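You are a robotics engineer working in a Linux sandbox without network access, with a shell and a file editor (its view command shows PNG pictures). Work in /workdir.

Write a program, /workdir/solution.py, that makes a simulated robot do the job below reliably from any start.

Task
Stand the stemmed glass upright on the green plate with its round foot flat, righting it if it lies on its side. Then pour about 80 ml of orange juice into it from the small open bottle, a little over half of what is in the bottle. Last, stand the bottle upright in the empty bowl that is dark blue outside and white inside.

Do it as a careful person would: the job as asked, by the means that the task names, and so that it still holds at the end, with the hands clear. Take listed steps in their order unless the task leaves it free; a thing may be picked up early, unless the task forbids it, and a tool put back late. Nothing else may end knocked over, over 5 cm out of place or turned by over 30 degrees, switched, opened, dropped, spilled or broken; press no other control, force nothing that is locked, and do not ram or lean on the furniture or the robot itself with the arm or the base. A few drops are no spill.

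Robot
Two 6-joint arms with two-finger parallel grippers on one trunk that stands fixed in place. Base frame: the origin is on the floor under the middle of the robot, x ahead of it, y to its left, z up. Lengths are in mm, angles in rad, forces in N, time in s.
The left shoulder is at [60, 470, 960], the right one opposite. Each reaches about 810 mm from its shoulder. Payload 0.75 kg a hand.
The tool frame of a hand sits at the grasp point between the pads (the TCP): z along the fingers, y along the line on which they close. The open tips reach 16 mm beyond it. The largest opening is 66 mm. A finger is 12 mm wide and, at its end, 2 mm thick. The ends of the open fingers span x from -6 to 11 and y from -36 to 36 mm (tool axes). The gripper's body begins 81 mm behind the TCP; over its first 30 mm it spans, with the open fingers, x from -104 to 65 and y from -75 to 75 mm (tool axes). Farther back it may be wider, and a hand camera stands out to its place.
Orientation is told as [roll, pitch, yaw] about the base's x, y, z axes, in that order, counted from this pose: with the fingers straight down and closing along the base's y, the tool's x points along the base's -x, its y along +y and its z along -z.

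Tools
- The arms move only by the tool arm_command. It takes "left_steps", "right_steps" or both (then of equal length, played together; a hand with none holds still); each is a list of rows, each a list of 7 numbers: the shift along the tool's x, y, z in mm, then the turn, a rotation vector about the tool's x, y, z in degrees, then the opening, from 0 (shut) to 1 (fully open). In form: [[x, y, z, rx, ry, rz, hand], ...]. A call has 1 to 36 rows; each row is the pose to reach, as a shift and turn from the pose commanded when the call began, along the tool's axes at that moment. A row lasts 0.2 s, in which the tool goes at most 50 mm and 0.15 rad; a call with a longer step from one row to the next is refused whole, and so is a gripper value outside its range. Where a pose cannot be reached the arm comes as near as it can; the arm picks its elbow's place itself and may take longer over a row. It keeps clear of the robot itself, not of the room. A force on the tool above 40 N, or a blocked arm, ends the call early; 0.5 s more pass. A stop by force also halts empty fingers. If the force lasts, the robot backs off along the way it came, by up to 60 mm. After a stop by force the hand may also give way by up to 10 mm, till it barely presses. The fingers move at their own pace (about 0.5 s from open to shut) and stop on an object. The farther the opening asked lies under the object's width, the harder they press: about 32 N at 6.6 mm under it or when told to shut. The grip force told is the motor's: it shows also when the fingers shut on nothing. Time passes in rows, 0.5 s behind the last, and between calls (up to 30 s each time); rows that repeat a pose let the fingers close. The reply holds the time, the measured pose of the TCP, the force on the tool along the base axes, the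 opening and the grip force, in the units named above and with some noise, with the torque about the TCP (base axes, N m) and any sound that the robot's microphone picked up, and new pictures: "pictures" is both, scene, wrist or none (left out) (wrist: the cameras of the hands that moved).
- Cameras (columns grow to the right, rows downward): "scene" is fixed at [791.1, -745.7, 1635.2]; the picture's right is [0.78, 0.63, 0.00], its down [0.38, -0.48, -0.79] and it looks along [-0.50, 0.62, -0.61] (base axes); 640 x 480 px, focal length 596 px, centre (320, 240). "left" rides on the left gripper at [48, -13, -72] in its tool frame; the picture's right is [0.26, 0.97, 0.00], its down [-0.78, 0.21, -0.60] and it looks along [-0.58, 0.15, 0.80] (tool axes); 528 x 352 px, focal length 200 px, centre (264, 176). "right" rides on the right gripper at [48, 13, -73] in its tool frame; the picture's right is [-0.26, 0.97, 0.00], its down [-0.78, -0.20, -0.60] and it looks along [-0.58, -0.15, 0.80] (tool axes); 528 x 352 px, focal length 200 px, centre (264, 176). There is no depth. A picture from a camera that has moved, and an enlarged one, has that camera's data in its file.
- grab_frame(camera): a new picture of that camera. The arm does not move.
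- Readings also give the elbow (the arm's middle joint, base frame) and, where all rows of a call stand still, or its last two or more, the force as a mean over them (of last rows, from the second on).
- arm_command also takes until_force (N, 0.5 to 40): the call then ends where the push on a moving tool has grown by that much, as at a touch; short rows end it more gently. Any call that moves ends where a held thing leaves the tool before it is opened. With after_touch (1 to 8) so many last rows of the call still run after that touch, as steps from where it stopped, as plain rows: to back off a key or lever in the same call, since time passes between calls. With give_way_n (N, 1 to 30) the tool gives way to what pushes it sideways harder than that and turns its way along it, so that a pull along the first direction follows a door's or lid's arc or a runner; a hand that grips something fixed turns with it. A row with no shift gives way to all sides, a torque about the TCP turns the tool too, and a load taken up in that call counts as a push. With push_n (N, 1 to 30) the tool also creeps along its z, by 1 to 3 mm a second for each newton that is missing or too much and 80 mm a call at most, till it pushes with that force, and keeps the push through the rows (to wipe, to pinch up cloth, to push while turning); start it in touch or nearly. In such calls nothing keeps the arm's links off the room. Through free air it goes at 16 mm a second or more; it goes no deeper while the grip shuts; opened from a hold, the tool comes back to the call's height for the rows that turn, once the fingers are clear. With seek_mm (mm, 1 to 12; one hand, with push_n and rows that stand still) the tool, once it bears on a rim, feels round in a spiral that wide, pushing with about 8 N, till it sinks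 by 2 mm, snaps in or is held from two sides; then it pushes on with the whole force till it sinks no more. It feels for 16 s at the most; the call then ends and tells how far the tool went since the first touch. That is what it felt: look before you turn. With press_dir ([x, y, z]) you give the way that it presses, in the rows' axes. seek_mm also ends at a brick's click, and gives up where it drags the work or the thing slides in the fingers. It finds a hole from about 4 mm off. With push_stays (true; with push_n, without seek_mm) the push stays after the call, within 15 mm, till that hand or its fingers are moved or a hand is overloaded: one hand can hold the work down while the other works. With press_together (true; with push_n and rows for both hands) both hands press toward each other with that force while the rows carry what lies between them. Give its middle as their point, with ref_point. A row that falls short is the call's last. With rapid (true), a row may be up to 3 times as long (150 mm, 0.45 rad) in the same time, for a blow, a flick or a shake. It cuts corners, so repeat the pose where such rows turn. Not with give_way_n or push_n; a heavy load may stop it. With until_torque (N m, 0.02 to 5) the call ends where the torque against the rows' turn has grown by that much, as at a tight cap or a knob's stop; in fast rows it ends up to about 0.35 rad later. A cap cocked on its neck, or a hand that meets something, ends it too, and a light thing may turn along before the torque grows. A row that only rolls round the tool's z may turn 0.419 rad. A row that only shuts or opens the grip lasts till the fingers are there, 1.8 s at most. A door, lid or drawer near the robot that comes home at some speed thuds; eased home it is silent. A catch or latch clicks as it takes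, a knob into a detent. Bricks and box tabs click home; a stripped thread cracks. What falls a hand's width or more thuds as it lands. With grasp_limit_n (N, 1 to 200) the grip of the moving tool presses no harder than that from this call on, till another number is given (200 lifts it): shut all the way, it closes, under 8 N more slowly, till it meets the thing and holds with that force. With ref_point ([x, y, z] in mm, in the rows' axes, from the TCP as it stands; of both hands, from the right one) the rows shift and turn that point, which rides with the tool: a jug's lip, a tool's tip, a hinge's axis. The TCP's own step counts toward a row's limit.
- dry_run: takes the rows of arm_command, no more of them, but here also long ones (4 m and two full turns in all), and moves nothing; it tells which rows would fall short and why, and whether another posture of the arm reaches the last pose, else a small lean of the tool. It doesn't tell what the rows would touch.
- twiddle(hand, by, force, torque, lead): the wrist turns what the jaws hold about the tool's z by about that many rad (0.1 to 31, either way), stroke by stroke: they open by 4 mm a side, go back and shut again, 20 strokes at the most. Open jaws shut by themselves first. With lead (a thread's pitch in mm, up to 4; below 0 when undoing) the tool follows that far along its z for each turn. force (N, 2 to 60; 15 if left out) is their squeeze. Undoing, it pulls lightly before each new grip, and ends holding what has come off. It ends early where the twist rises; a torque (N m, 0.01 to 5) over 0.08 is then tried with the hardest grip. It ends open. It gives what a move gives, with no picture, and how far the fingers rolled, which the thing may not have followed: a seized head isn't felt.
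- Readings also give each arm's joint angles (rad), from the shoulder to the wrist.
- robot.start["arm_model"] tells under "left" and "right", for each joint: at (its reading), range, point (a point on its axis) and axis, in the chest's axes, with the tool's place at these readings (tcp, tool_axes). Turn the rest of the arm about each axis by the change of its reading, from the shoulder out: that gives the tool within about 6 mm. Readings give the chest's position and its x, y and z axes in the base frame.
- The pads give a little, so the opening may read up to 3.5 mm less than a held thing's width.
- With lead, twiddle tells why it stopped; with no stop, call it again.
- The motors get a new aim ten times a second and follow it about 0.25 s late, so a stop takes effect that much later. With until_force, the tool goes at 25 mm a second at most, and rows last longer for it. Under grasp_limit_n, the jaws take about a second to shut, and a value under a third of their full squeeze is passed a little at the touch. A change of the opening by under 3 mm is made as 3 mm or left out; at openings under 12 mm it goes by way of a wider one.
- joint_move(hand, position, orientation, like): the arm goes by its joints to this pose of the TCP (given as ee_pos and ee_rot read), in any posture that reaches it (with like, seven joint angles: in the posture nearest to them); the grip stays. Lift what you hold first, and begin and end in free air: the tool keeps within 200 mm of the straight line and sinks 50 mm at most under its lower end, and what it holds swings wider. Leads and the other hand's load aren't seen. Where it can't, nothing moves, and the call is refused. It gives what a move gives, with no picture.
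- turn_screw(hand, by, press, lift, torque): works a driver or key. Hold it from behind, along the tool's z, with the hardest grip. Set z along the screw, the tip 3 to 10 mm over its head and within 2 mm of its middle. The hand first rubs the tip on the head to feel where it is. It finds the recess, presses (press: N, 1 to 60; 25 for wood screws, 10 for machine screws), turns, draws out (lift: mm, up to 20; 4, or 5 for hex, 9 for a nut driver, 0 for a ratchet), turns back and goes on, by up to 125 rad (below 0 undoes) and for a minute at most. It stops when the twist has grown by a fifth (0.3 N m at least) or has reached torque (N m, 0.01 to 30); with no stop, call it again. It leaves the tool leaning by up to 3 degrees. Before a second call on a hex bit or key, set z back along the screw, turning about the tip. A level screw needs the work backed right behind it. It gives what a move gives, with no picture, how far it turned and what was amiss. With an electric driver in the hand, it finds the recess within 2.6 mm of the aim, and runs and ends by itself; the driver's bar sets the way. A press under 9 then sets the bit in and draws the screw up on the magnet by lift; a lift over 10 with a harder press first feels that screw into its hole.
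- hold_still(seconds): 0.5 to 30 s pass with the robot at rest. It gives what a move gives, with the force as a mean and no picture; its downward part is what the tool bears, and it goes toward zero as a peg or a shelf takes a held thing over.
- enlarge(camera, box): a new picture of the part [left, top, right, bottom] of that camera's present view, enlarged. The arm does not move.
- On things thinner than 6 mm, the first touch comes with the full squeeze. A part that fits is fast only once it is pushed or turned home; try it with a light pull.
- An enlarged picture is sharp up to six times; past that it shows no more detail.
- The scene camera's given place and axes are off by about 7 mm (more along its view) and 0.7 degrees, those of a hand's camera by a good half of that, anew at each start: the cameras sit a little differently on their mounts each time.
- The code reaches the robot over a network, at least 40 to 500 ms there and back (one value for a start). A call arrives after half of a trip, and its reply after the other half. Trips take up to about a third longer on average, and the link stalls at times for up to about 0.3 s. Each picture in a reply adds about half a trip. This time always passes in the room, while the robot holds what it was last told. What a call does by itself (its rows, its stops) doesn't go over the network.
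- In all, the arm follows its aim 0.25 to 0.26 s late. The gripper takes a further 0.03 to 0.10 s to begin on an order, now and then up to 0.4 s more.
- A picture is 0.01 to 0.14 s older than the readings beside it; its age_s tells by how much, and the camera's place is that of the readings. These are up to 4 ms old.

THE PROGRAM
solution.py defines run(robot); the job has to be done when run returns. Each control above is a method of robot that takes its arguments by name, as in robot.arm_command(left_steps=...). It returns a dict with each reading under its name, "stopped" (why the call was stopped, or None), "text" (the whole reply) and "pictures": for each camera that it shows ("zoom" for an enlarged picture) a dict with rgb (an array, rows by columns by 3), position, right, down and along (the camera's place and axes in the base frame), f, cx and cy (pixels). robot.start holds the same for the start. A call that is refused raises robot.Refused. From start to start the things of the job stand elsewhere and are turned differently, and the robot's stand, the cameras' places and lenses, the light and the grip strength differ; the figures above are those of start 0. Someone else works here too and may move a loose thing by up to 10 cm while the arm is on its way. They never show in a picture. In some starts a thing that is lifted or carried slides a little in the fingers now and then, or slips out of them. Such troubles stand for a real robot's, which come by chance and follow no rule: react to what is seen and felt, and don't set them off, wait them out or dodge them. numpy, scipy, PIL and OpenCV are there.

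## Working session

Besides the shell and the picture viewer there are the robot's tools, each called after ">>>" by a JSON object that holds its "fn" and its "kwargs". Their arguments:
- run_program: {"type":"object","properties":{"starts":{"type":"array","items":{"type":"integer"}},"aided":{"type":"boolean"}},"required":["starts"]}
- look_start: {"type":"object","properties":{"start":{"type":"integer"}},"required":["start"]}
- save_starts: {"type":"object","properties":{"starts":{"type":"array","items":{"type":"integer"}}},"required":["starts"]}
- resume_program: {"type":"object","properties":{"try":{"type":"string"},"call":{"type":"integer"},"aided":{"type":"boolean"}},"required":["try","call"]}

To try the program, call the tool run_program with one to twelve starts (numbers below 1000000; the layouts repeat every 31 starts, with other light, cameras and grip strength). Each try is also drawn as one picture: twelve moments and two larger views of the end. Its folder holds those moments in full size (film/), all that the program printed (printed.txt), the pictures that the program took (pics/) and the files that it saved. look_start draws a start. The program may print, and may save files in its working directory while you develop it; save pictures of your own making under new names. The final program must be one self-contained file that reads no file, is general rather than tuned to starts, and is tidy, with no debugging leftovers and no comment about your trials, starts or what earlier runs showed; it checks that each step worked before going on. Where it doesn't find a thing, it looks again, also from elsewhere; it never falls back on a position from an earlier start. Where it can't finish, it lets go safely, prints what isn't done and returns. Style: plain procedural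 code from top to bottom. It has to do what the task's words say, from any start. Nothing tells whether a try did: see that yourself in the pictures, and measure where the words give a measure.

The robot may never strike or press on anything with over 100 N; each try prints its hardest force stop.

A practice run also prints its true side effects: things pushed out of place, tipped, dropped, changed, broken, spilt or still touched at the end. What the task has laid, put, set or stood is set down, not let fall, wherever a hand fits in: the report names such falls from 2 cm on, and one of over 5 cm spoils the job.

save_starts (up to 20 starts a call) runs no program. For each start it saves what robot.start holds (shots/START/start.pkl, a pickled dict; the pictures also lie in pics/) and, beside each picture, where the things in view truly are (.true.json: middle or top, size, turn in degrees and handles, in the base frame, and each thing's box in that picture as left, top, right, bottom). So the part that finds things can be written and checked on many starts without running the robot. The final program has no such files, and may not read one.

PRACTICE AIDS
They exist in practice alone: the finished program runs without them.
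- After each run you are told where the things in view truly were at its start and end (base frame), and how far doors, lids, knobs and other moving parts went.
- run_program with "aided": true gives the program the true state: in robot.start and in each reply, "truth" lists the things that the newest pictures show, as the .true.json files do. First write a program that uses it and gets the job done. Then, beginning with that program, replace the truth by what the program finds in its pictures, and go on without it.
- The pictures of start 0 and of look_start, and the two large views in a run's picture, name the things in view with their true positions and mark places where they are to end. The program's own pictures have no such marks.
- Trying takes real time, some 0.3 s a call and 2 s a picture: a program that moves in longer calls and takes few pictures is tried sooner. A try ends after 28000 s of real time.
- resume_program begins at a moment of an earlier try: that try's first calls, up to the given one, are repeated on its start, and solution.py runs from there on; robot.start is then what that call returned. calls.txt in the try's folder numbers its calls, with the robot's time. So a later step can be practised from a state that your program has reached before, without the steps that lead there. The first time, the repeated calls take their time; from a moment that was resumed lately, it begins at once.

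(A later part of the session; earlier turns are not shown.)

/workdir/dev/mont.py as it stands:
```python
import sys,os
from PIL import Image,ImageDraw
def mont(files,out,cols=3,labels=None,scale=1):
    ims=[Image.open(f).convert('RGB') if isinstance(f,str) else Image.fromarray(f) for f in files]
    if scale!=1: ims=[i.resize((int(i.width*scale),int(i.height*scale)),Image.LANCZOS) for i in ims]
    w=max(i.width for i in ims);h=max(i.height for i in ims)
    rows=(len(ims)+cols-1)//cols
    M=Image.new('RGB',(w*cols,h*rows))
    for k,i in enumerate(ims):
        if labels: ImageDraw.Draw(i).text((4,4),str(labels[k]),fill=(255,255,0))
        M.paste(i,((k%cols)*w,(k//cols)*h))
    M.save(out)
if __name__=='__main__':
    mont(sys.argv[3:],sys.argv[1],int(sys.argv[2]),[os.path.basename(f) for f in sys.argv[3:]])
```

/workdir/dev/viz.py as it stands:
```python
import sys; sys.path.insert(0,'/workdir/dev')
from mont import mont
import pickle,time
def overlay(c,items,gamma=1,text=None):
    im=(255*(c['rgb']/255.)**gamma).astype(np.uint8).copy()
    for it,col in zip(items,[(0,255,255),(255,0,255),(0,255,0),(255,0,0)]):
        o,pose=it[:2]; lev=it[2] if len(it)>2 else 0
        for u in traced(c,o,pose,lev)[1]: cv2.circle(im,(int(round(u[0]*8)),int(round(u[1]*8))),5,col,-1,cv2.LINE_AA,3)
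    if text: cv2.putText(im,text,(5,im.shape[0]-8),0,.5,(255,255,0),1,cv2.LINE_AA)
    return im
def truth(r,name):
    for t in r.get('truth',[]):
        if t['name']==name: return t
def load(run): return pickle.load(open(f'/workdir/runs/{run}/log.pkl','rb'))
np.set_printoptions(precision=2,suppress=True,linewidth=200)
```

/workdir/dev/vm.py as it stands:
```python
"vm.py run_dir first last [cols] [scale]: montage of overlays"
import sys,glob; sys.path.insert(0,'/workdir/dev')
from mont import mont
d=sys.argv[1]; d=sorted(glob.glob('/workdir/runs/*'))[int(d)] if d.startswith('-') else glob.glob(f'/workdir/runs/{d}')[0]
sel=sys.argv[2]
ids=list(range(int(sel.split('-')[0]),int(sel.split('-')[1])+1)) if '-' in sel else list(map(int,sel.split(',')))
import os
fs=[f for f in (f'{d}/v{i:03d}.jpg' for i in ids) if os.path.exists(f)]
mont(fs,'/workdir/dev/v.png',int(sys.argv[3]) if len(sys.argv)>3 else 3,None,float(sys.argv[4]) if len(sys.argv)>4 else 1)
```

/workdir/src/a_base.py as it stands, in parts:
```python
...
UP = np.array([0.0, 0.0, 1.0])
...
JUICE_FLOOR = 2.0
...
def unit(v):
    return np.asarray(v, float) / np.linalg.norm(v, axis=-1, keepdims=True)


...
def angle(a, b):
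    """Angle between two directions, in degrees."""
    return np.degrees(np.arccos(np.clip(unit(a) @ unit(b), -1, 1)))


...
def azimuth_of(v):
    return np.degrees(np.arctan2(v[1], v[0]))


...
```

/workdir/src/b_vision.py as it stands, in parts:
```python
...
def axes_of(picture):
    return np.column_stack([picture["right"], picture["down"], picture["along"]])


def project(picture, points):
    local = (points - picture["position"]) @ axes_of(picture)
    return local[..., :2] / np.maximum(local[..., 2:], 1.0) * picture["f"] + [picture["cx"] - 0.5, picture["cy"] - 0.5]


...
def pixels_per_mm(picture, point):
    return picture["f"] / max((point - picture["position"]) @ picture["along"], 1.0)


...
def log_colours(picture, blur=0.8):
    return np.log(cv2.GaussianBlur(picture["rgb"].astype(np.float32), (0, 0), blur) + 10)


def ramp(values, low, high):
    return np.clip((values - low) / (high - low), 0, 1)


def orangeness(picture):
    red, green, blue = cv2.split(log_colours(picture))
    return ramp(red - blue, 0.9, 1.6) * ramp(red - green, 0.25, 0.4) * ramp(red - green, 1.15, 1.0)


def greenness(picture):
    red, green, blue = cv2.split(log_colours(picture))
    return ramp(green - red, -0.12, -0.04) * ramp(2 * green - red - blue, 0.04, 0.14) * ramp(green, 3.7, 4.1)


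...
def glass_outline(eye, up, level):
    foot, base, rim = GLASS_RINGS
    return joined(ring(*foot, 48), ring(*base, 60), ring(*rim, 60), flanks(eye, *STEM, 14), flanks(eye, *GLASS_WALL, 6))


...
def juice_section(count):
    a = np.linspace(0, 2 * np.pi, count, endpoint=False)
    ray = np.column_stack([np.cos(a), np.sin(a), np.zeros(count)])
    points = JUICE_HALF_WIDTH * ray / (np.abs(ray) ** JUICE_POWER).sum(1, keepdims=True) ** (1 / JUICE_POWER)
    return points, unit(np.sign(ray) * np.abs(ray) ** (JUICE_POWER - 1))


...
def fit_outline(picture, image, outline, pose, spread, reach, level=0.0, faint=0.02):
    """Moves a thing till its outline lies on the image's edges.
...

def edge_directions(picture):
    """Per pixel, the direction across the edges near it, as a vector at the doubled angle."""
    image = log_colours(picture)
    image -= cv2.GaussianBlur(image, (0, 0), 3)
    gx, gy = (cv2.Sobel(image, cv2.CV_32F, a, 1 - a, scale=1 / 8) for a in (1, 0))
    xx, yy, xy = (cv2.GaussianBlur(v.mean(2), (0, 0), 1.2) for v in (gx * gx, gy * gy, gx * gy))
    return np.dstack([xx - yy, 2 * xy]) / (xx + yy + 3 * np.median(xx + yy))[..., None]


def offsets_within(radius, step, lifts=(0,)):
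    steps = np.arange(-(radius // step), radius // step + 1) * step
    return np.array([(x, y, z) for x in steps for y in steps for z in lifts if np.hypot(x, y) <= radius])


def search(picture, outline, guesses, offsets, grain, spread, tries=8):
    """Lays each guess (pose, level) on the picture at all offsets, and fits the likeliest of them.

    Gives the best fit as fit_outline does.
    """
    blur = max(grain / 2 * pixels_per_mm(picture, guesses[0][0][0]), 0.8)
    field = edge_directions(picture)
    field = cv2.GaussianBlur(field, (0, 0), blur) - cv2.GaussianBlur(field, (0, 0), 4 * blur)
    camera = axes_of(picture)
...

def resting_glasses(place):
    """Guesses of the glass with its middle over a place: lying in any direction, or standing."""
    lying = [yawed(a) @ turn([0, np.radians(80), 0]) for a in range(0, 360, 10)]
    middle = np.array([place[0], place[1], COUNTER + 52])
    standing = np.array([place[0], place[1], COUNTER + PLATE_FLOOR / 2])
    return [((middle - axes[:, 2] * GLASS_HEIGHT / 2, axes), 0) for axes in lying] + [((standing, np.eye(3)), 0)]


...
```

View /workdir/dev/v.png

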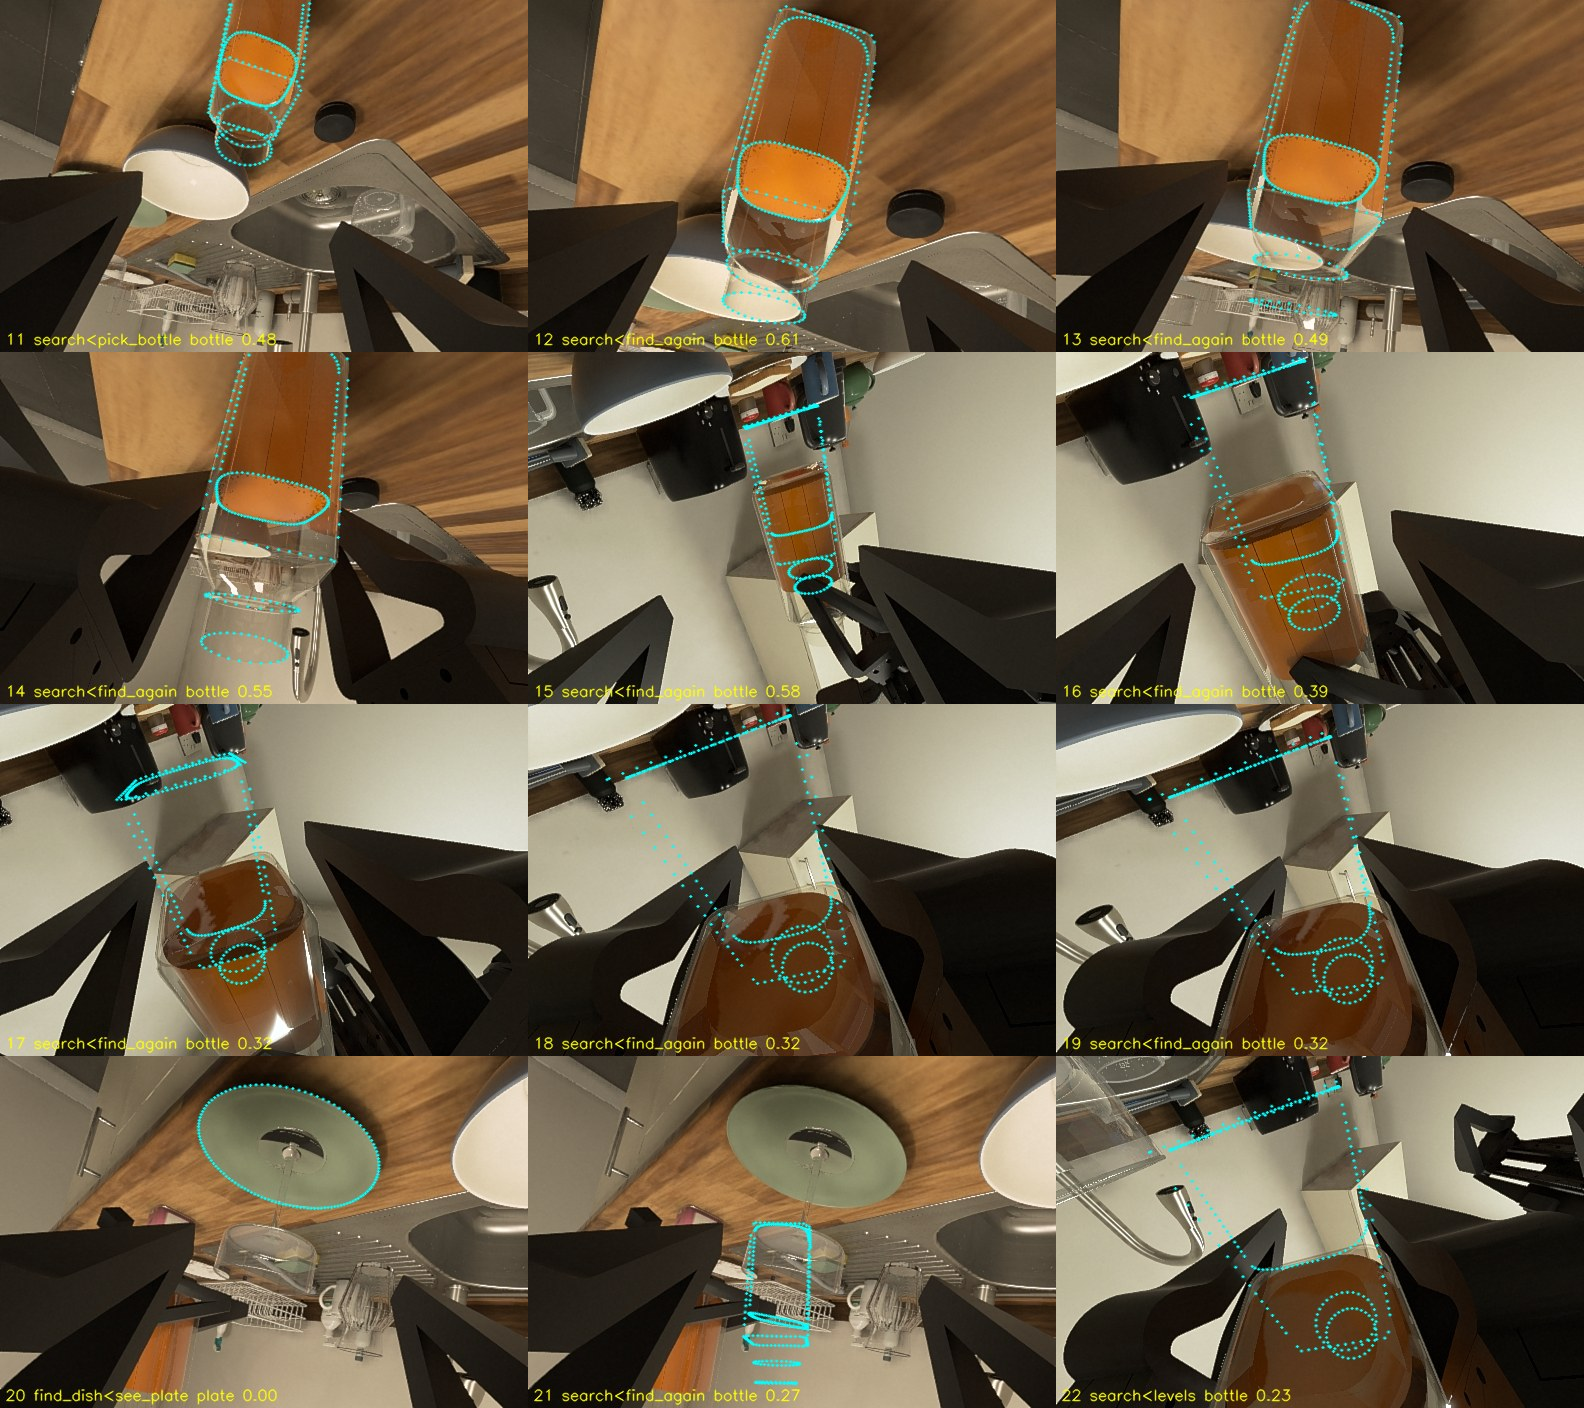

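```bash
cd /workdir; python dev/vm.py -1 24,25,32,33,36,37,40,41,43,44,46,49
```

```text
(no output)
```

View /workdir/dev/v.png

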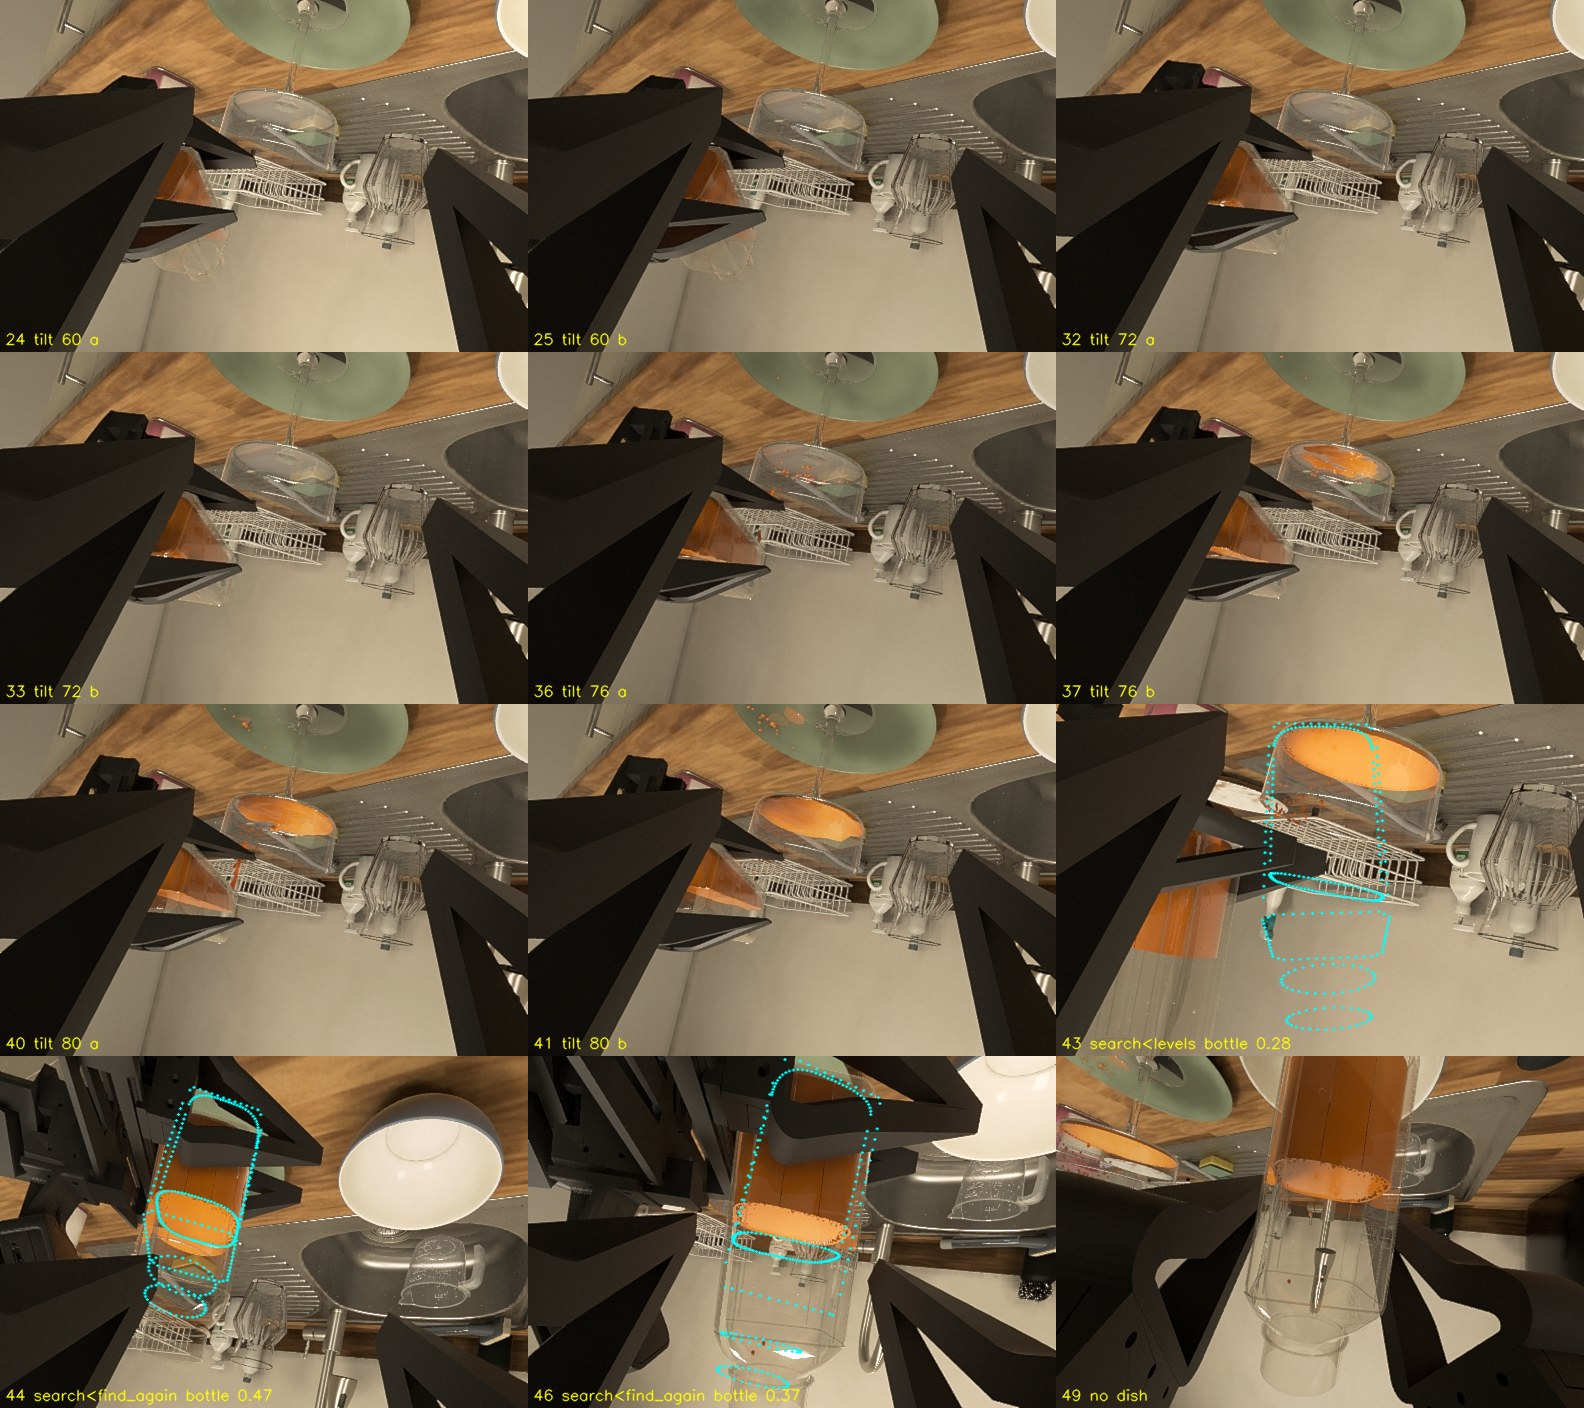

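View /workdir/runs/011_start0/film.png

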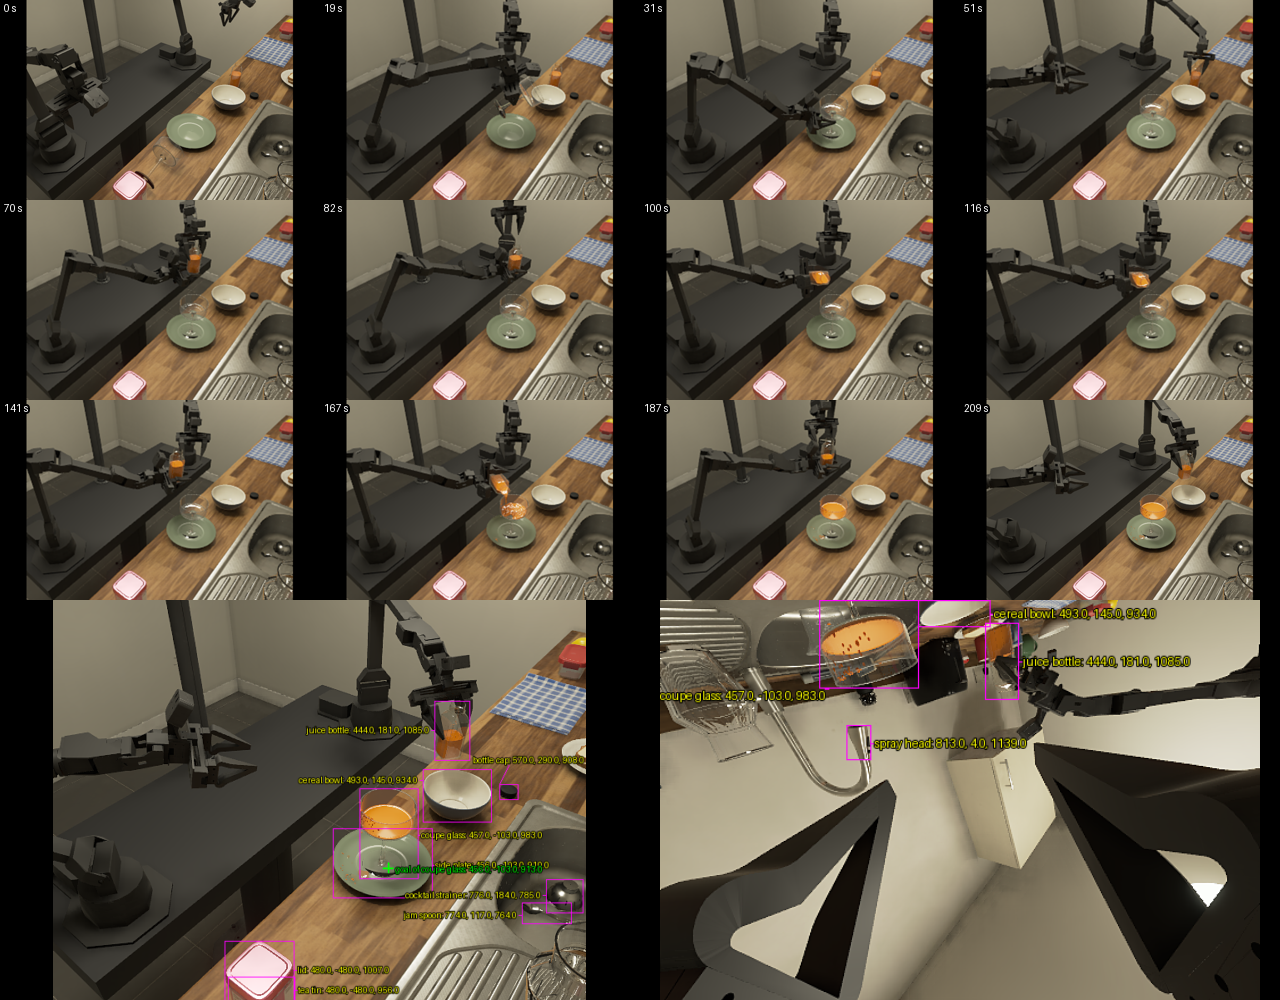

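```bash
cd /workdir; python - <<'E'
s=open('src/b_vision.py').read()
a=s.index('def orangeness'); b=s.index('def greenness')
s=s[:a]+'''def orangeness(picture):
    red, green, blue = cv2.split(log_colours(picture))
    return ramp(red - blue, 0.5, 1.9) * ramp(red - green, 0.2, 0.4) * ramp(red - green, 1.25, 1.05)


'''+s[b:]
a=s.index('def search('); b=s.index('def resting_glasses')
s=s[:a]+'''def sample_shifted(picture, image, points, offsets):
    """An image's values at points (base frame), for each of many offsets of them."""
    camera = axes_of(picture)
    local = ((points - picture["position"]) @ camera).astype(np.float32) + (offsets @ camera).astype(np.float32)[:, None]
    pixels = local[..., :2] / np.maximum(local[..., 2:], 1) * np.float32(picture["f"])
    pixels += np.float32([picture["cx"] - 0.5, picture["cy"] - 0.5])
    return np.concatenate([cv2.remap(image, pixels[i:i + 30000], None, cv2.INTER_LINEAR) for i in range(0, len(pixels), 30000)])


def likeliest(guesses, offsets, grain, score, count):
    """Of all guesses (pose, level) at all offsets, those that score best and differ from each other."""
    found = []
    for pose, level in guesses:
        scores = score(pose, level)
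        for _ in range(max(2, count // len(guesses))):
            best = scores.argmax()
            found.append((scores[best], (pose[0] + offsets[best], pose[1]), level))
            scores[np.linalg.norm(offsets - offsets[best], axis=1) < 3 * grain] = -np.inf
    return [f[1:] for f in sorted(found, key=lambda f: -f[0])[:count]]


def search_glass(picture, guesses, offsets, grain, spread):
    """The best fit of the glass, as fit_outline gives it, among guesses laid at all offsets."""
    blur = max(grain / 2 * pixels_per_mm(picture, guesses[0][0][0]), 0.8)
    field = edge_directions(picture)
    field = cv2.GaussianBlur(field, (0, 0), blur) - cv2.GaussianBlur(field, (0, 0), 4 * blur)

    def score(pose, level):
        points, tangents, _ = glass_outline((picture["position"] - pose[0]) @ pose[1], pose[1][2], level)
        points, tangents = pose[0] + points[::2] @ pose[1].T, tangents[::2] @ pose[1].T
        along = project(picture, points + 0.1 * tangents) - project(picture, points)
        doubled = 2 * np.arctan2(along[:, 0], -along[:, 1])
        values = sample_shifted(picture, field, points, offsets)
        return values[..., 0] @ np.cos(doubled) + values[..., 1] @ np.sin(doubled)

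    image = log_colours(picture)
    fits = [fit_outline(picture, image, glass_outline, pose, spread, grain) for pose, _ in likeliest(guesses, offsets, grain, score, 10)]
    return max(fits, key=lambda fit: fit[2])


def juice_contrast(picture, colour, pose, level, offsets, margin):
    """How much more orange it is within the juice's silhouette than around it, at each offset."""
    section = juice_section(40)[0]
    body = pose[0] + np.vstack([section + UP * JUICE_FLOOR, section + UP * level]) @ pose[1].T
    hull = body[cv2.convexHull(project(picture, body).astype(np.float32), returnPoints=False)[:, 0]]
    hull = np.vstack([hull, hull[:1]])
    way = np.concatenate([[0], np.cumsum(np.linalg.norm(np.diff(project(picture, hull), axis=0), axis=1))])
    edge = np.column_stack([np.interp(np.linspace(0, way[-1], 48, endpoint=False), way, c) for c in hull.T])
    outward = unit(np.cross(np.roll(edge, -1, 0) - np.roll(edge, 1, 0), edge - picture["position"]))
    outward *= np.sign(((edge - edge.mean(0)) * outward).sum())
    inside = np.vstack([edge - margin * outward, (edge[::4] + edge.mean(0)) / 2])
    means = [sample_shifted(picture, colour, points, offsets).mean(1) for points in (inside, edge + margin * outward)]
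    return means[0] - means[1]


def search_bottle(picture, guesses, offsets, grain, spread):
    """The best fit of the bottle among guesses laid at all offsets; its match includes the juice's colour."""
    colour = orangeness(picture)
    blurred = cv2.GaussianBlur(colour, (0, 0), max(grain / 2 * pixels_per_mm(picture, guesses[0][0][0]), 0.8))
    image = log_colours(picture)
    fits = []
    for pose, level in likeliest(guesses, offsets, grain, lambda p, l: juice_contrast(picture, blurred, p, l, offsets, grain), 8):
        pose, level, match = fit_outline(picture, image, bottle_outline, pose, spread, grain, level)
        fits.append((pose, level, (match + juice_contrast(picture, colour, pose, level, np.zeros((1, 3)), 2)[0]) / 2))
    return max(fits, key=lambda fit: fit[2])


'''+s[b:]
open('src/b_vision.py','w').write(s)
E
cat > dev/lib.py <<'E'
import sys,glob,pickle,time
sys.path.insert(0,'/workdir/dev')
exec(''.join(open(f).read() for f in sorted(glob.glob('/workdir/src/*.py'))))
exec(open('/workdir/dev/viz.py').read())
def fits(run): return [(m,r) for t,m,r in load(run) if t=='fit']
def show(items,cols=3,scale=1,out='/workdir/dev/v.png'): mont(items,out,cols,None,scale)
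def desc(f): 
    p,l,m=f; z=p[1][:,2]
    return '%s tilt %.1f az %.0f yaw %.1f lev %.1f m %.2f'%(p[0].round(1),angle(z,UP),azimuth_of(z),azimuth_of(p[1][:,0])%90,l,m)
E
cat > dev/t.py <<'E'
exec(open('/workdir/dev/lib.py').read())
F={m['v']:m for m,r in fits('011_start0')}
out=[]
for v,within,lev in ((11,30,[70]),(12,10,[70]),(15,54,[70]),(16,54,[70]),(21,60,[70]),(44,45,range(30,70,5)),(46,30,range(30,70,5)),(50,20,range(30,70,5))):
    m=F[v]; pic=m['picture']; g=m['args'][0]
    step=max(within/14,2)
    G=[(g[3 if v==11 else 0][0],l) for l in lev]
    t=time.time()
    f=search_bottle(pic,G,offsets_within(within,step,np.arange(-within,within+1,step)),step,(20,20,20,5,5,8,3))
    print(v,G[0][0][0],desc(f),round(time.time()-t,1))
    out.append(overlay(pic,[(bottle_outline,f[0],f[1])],text=str(v)))
    if v in(11,15,44,50): out.append(np.dstack([(orangeness(pic)*255).astype(np.uint8)]*3))
show(out)
E
python dev/t.py
```

```text
11 [449. 324. 900.] [444.4 326.2 894.7] tilt 2.1 az -5 yaw 21.8 lev 71.3 m 0.38 0.5
12 [444.35 326.36 894.63] [447.8 323.7 894.7] tilt 0.2 az 67 yaw 23.6 lev 70.4 m 0.54 0.4
15 [ 328.42  103.76 1040.57] [ 331.9  131.4 1072.2] tilt 5.5 az -137 yaw 47.0 lev 72.6 m 0.53 0.5
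16 [ 328.71  136.58 1029.95] [ 327.1  112.9 1060.7] tilt 1.9 az -159 yaw 50.5 lev 69.1 m 0.40 0.5
21 [ 371.89  -40.04 1062.  ] [ 374.7 -117.1 1117.6] tilt 17.3 az 120 yaw 36.5 lev 67.1 m 0.19 0.4
44 [ 329.08   98.46 1037.58] [ 326.7   52.4 1082.6] tilt 5.9 az 27 yaw 54.1 lev 35.8 m 0.39 0.9
46 [ 319.37   62.94 1053.63] [ 311.3   67.1 1075.7] tilt 5.4 az 132 yaw 49.0 lev 48.2 m 0.36 0.9
50 [ 443.78  180.2  1017.2 ] [ 444.   180.7 1017.1] tilt 2.1 az -41 yaw 53.0 lev 49.3 m 0.45 0.5
```

View /workdir/dev/v.png

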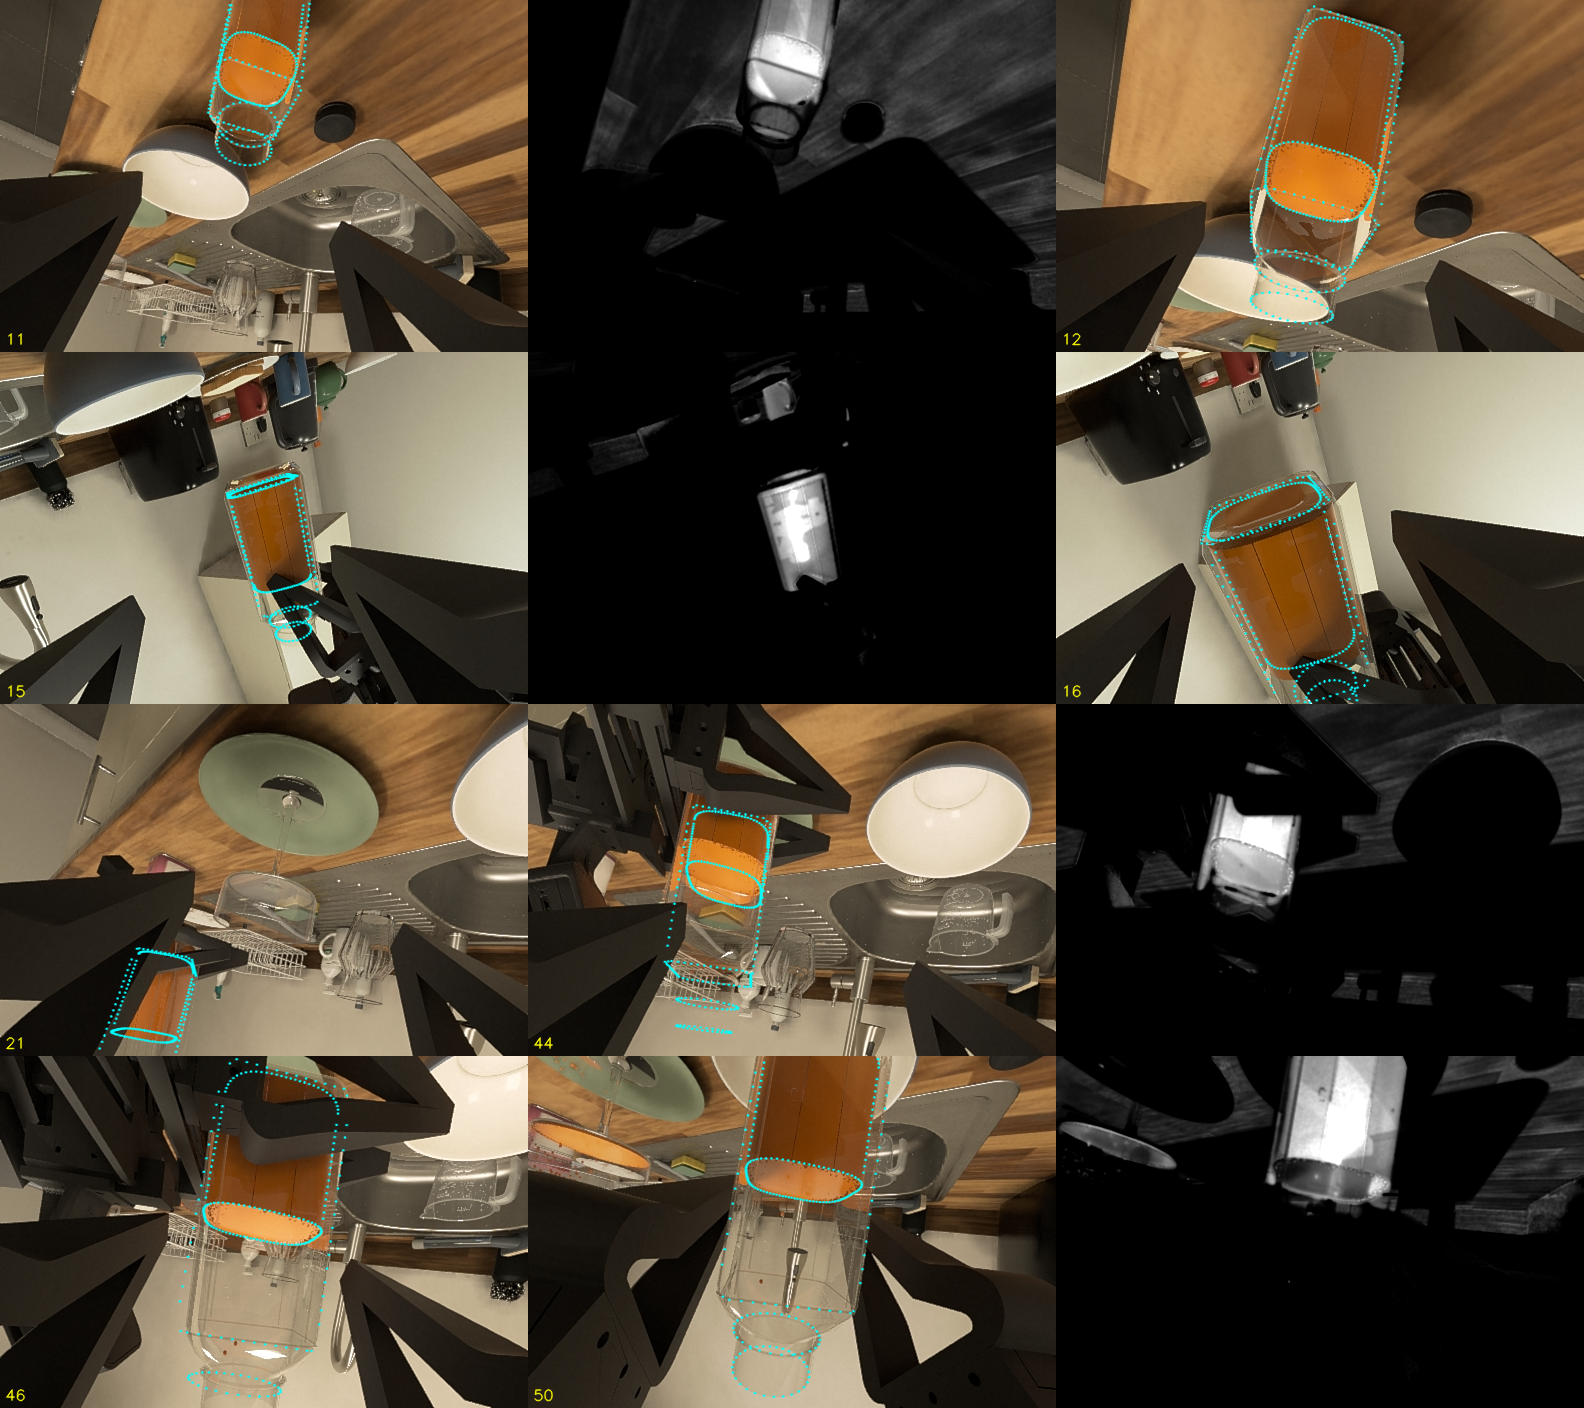

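```bash
cd /workdir; cat > dev/t.py <<'E'
exec(open('/workdir/dev/lib.py').read())
F={m['v']:m for m,r in fits('011_start0')}
def crop(v,x0,y0,x1,y1,k): return cv2.resize((255*(F[v]['picture']['rgb'][y0:y1,x0:x1]/255)**.7).astype(np.uint8),None,fx=k,fy=k,interpolation=cv2.INTER_CUBIC)
show([crop(15,200,90,360,310,3.4),crop(16,130,100,340,352,3),crop(17,130,120,350,352,2.8),crop(50,150,0,380,352,2.2),crop(12,170,0,380,340,2.2),crop(46,160,30,380,352,2.3)])
E
python dev/t.py
```

```text
(no output)
```

View /workdir/dev/v.png

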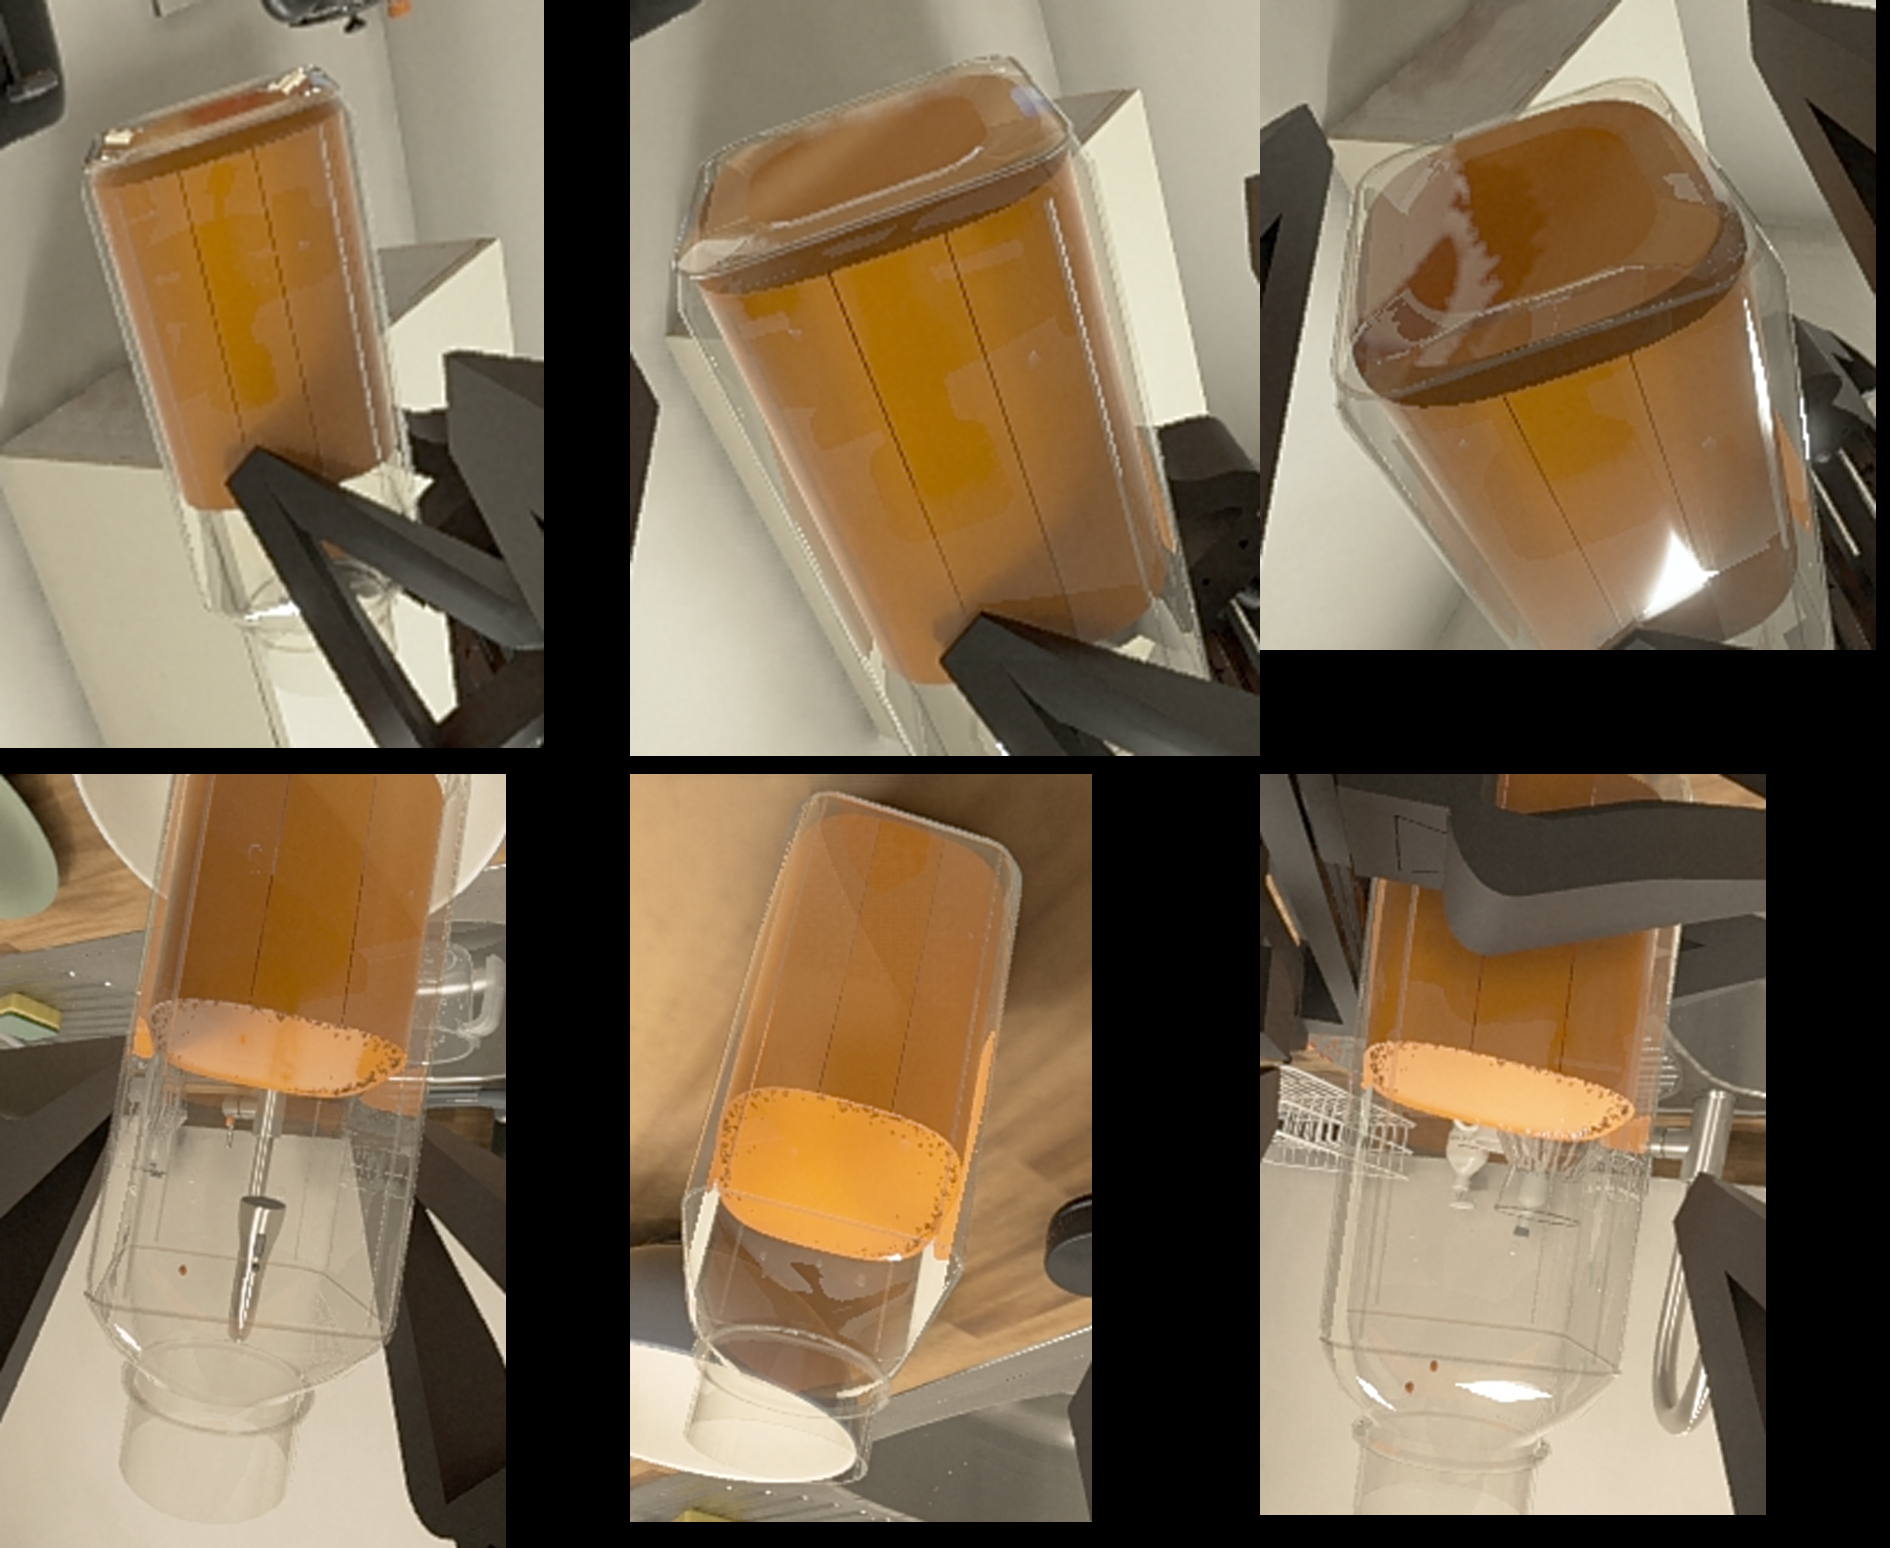

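```bash
cd /workdir; python - <<'E'
s=open('src/b_vision.py').read()
a=s.index('def edge_directions'); b=s.index('def offsets_within')
s=s[:a]+'''def edge_directions(picture, blur):
    """Per pixel, the direction across the edges near it, as a vector at the doubled angle.

    What a pixel shares with its wider surroundings, such as the grain of wood, is taken out.
    """
    image = log_colours(picture)
    image -= cv2.GaussianBlur(image, (0, 0), 3)
    gx, gy = (cv2.Sobel(image, cv2.CV_32F, a, 1 - a, scale=1 / 8) for a in (1, 0))
    xx, yy, xy = (cv2.GaussianBlur(v.mean(2), (0, 0), 1.2) for v in (gx * gx, gy * gy, gx * gy))
    field = np.dstack([xx - yy, 2 * xy]) / (xx + yy + 3 * np.median(xx + yy))[..., None]
    return cv2.GaussianBlur(field, (0, 0), blur) - cv2.GaussianBlur(field, (0, 0), 4 * blur)


'''+s[b:]
a=s.index('def search_glass'); b=s.index('def juice_contrast')
s=s[:a]+'''def edge_agreement(picture, field, outline, pose, level, offsets):
    """How well the picture's edges run along an outline, at each offset."""
    points, tangents, _ = outline((picture["position"] - pose[0]) @ pose[1], pose[1][2], level)
    points, tangents = pose[0] + points[::2] @ pose[1].T, tangents[::2] @ pose[1].T
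    along = project(picture, points + 0.1 * tangents) - project(picture, points)
    doubled = 2 * np.arctan2(along[:, 0], -along[:, 1])
    values = sample_shifted(picture, field, points, offsets)
    return (values[..., 0] @ np.cos(doubled) + values[..., 1] @ np.sin(doubled)) / len(points)


def search_glass(picture, guesses, offsets, grain, spread):
    """The best fit of the glass, as fit_outline gives it, among guesses laid at all offsets."""
    field = edge_directions(picture, max(grain / 2 * pixels_per_mm(picture, guesses[0][0][0]), 0.8))
    starts = likeliest(guesses, offsets, grain, lambda p, l: edge_agreement(picture, field, glass_outline, p, l, offsets), 10)
    image = log_colours(picture)
    return max((fit_outline(picture, image, glass_outline, pose, spread, grain) for pose, _ in starts), key=lambda fit: fit[2])


'''+s[b:]
a=s.index('def search_bottle'); b=s.index('def resting_glasses')
s=s[:a]+'''def search_bottle(picture, guesses, offsets, grain, spread):
    """The best fit of the bottle among guesses laid at all offsets; its match includes the juice's colour."""
    blur = max(grain / 2 * pixels_per_mm(picture, guesses[0][0][0]), 0.8)
    colour, field, image = orangeness(picture), edge_directions(picture, blur), log_colours(picture)
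    blurred = cv2.GaussianBlur(colour, (0, 0), blur)

    def score(pose, level):
        return (juice_contrast(picture, blurred, pose, level, offsets, grain)
                + KE * edge_agreement(picture, field, bottle_outline, pose, level, offsets))

    fits = []
    for pose, level in likeliest(guesses, offsets, grain, score, 10):
        pose, level, match = fit_outline(picture, image, bottle_outline, pose, spread, grain, level, 0.03)
        fits.append((pose, level, match + juice_contrast(picture, colour, pose, level, np.zeros((1, 3)), 3)[0] / 2))
    return max(fits, key=lambda fit: fit[2])
KE=1.5

'''+s[b:]
s=s.replace("ramp(red - blue, 0.5, 1.9)","ramp(red - blue, 0.4, 1.6)")
open('src/b_vision.py','w').write(s)
E
cat > dev/t.py <<'E'
exec(open('/workdir/dev/lib.py').read())
F={m['v']:m for m,r in fits('011_start0')}
out=[]
for v,within,lev in ((11,30,[70]),(12,10,[70]),(15,54,[70]),(16,54,[70]),(17,54,[70]),(44,45,[49]),(46,30,[49]),(45,30,[49]),(50,20,range(30,70,5))):
    m=F[v]; pic=m['picture']; g=m['args'][0]
    step=max(within/14,2)
    G=[(g[3 if v==11 else 0][0] if v!=17 else F[16]['args'][0][0][0],l) for l in lev]
    t=time.time()
    f=search_bottle(pic,G,offsets_within(within,step,np.arange(-within,within+1,step)),step,(20,20,20,5,5,8,3))
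    print(v,G[0][0][0],desc(f),round(time.time()-t,1))
    out.append(overlay(pic,[(bottle_outline,f[0],f[1])],text=str(v)))
show(out)
E
python dev/t.py
```

```text
11 [449. 324. 900.] [444.5 326.3 894.7] tilt 2.1 az -5 yaw 21.8 lev 71.3 m 0.65 0.6
12 [444.35 326.36 894.63] [447.8 323.8 894.6] tilt 0.2 az 51 yaw 23.6 lev 70.5 m 0.86 0.4
15 [ 328.42  103.76 1040.57] [ 329.2  128.1 1079.3] tilt 2.8 az 67 yaw 47.1 lev 68.6 m 0.76 0.6
16 [ 328.71  136.58 1029.95] [ 327.3  113.2 1060.7] tilt 1.7 az -159 yaw 50.5 lev 68.8 m 0.68 0.7
17 [ 328.71  136.58 1029.95] [ 317.6  104.  1056.1] tilt 2.1 az 104 yaw 50.9 lev 72.9 m 0.57 0.7
44 [ 329.08   98.46 1037.58] [ 310.3   67.6 1071.5] tilt 3.1 az 35 yaw 53.8 lev 48.4 m 0.63 0.7
46 [ 319.37   62.94 1053.63] [ 311.4   67.  1075.6] tilt 5.3 az 131 yaw 48.8 lev 48.3 m 0.59 0.6
45 [ 324.52   58.21 1045.75] [ 316.8   64.8 1073.6] tilt 9.3 az 145 yaw 49.5 lev 50.5 m 0.57 0.7
50 [ 443.78  180.2  1017.2 ] [ 444.   180.7 1017.1] tilt 2.1 az -42 yaw 52.9 lev 49.3 m 0.75 0.8
```

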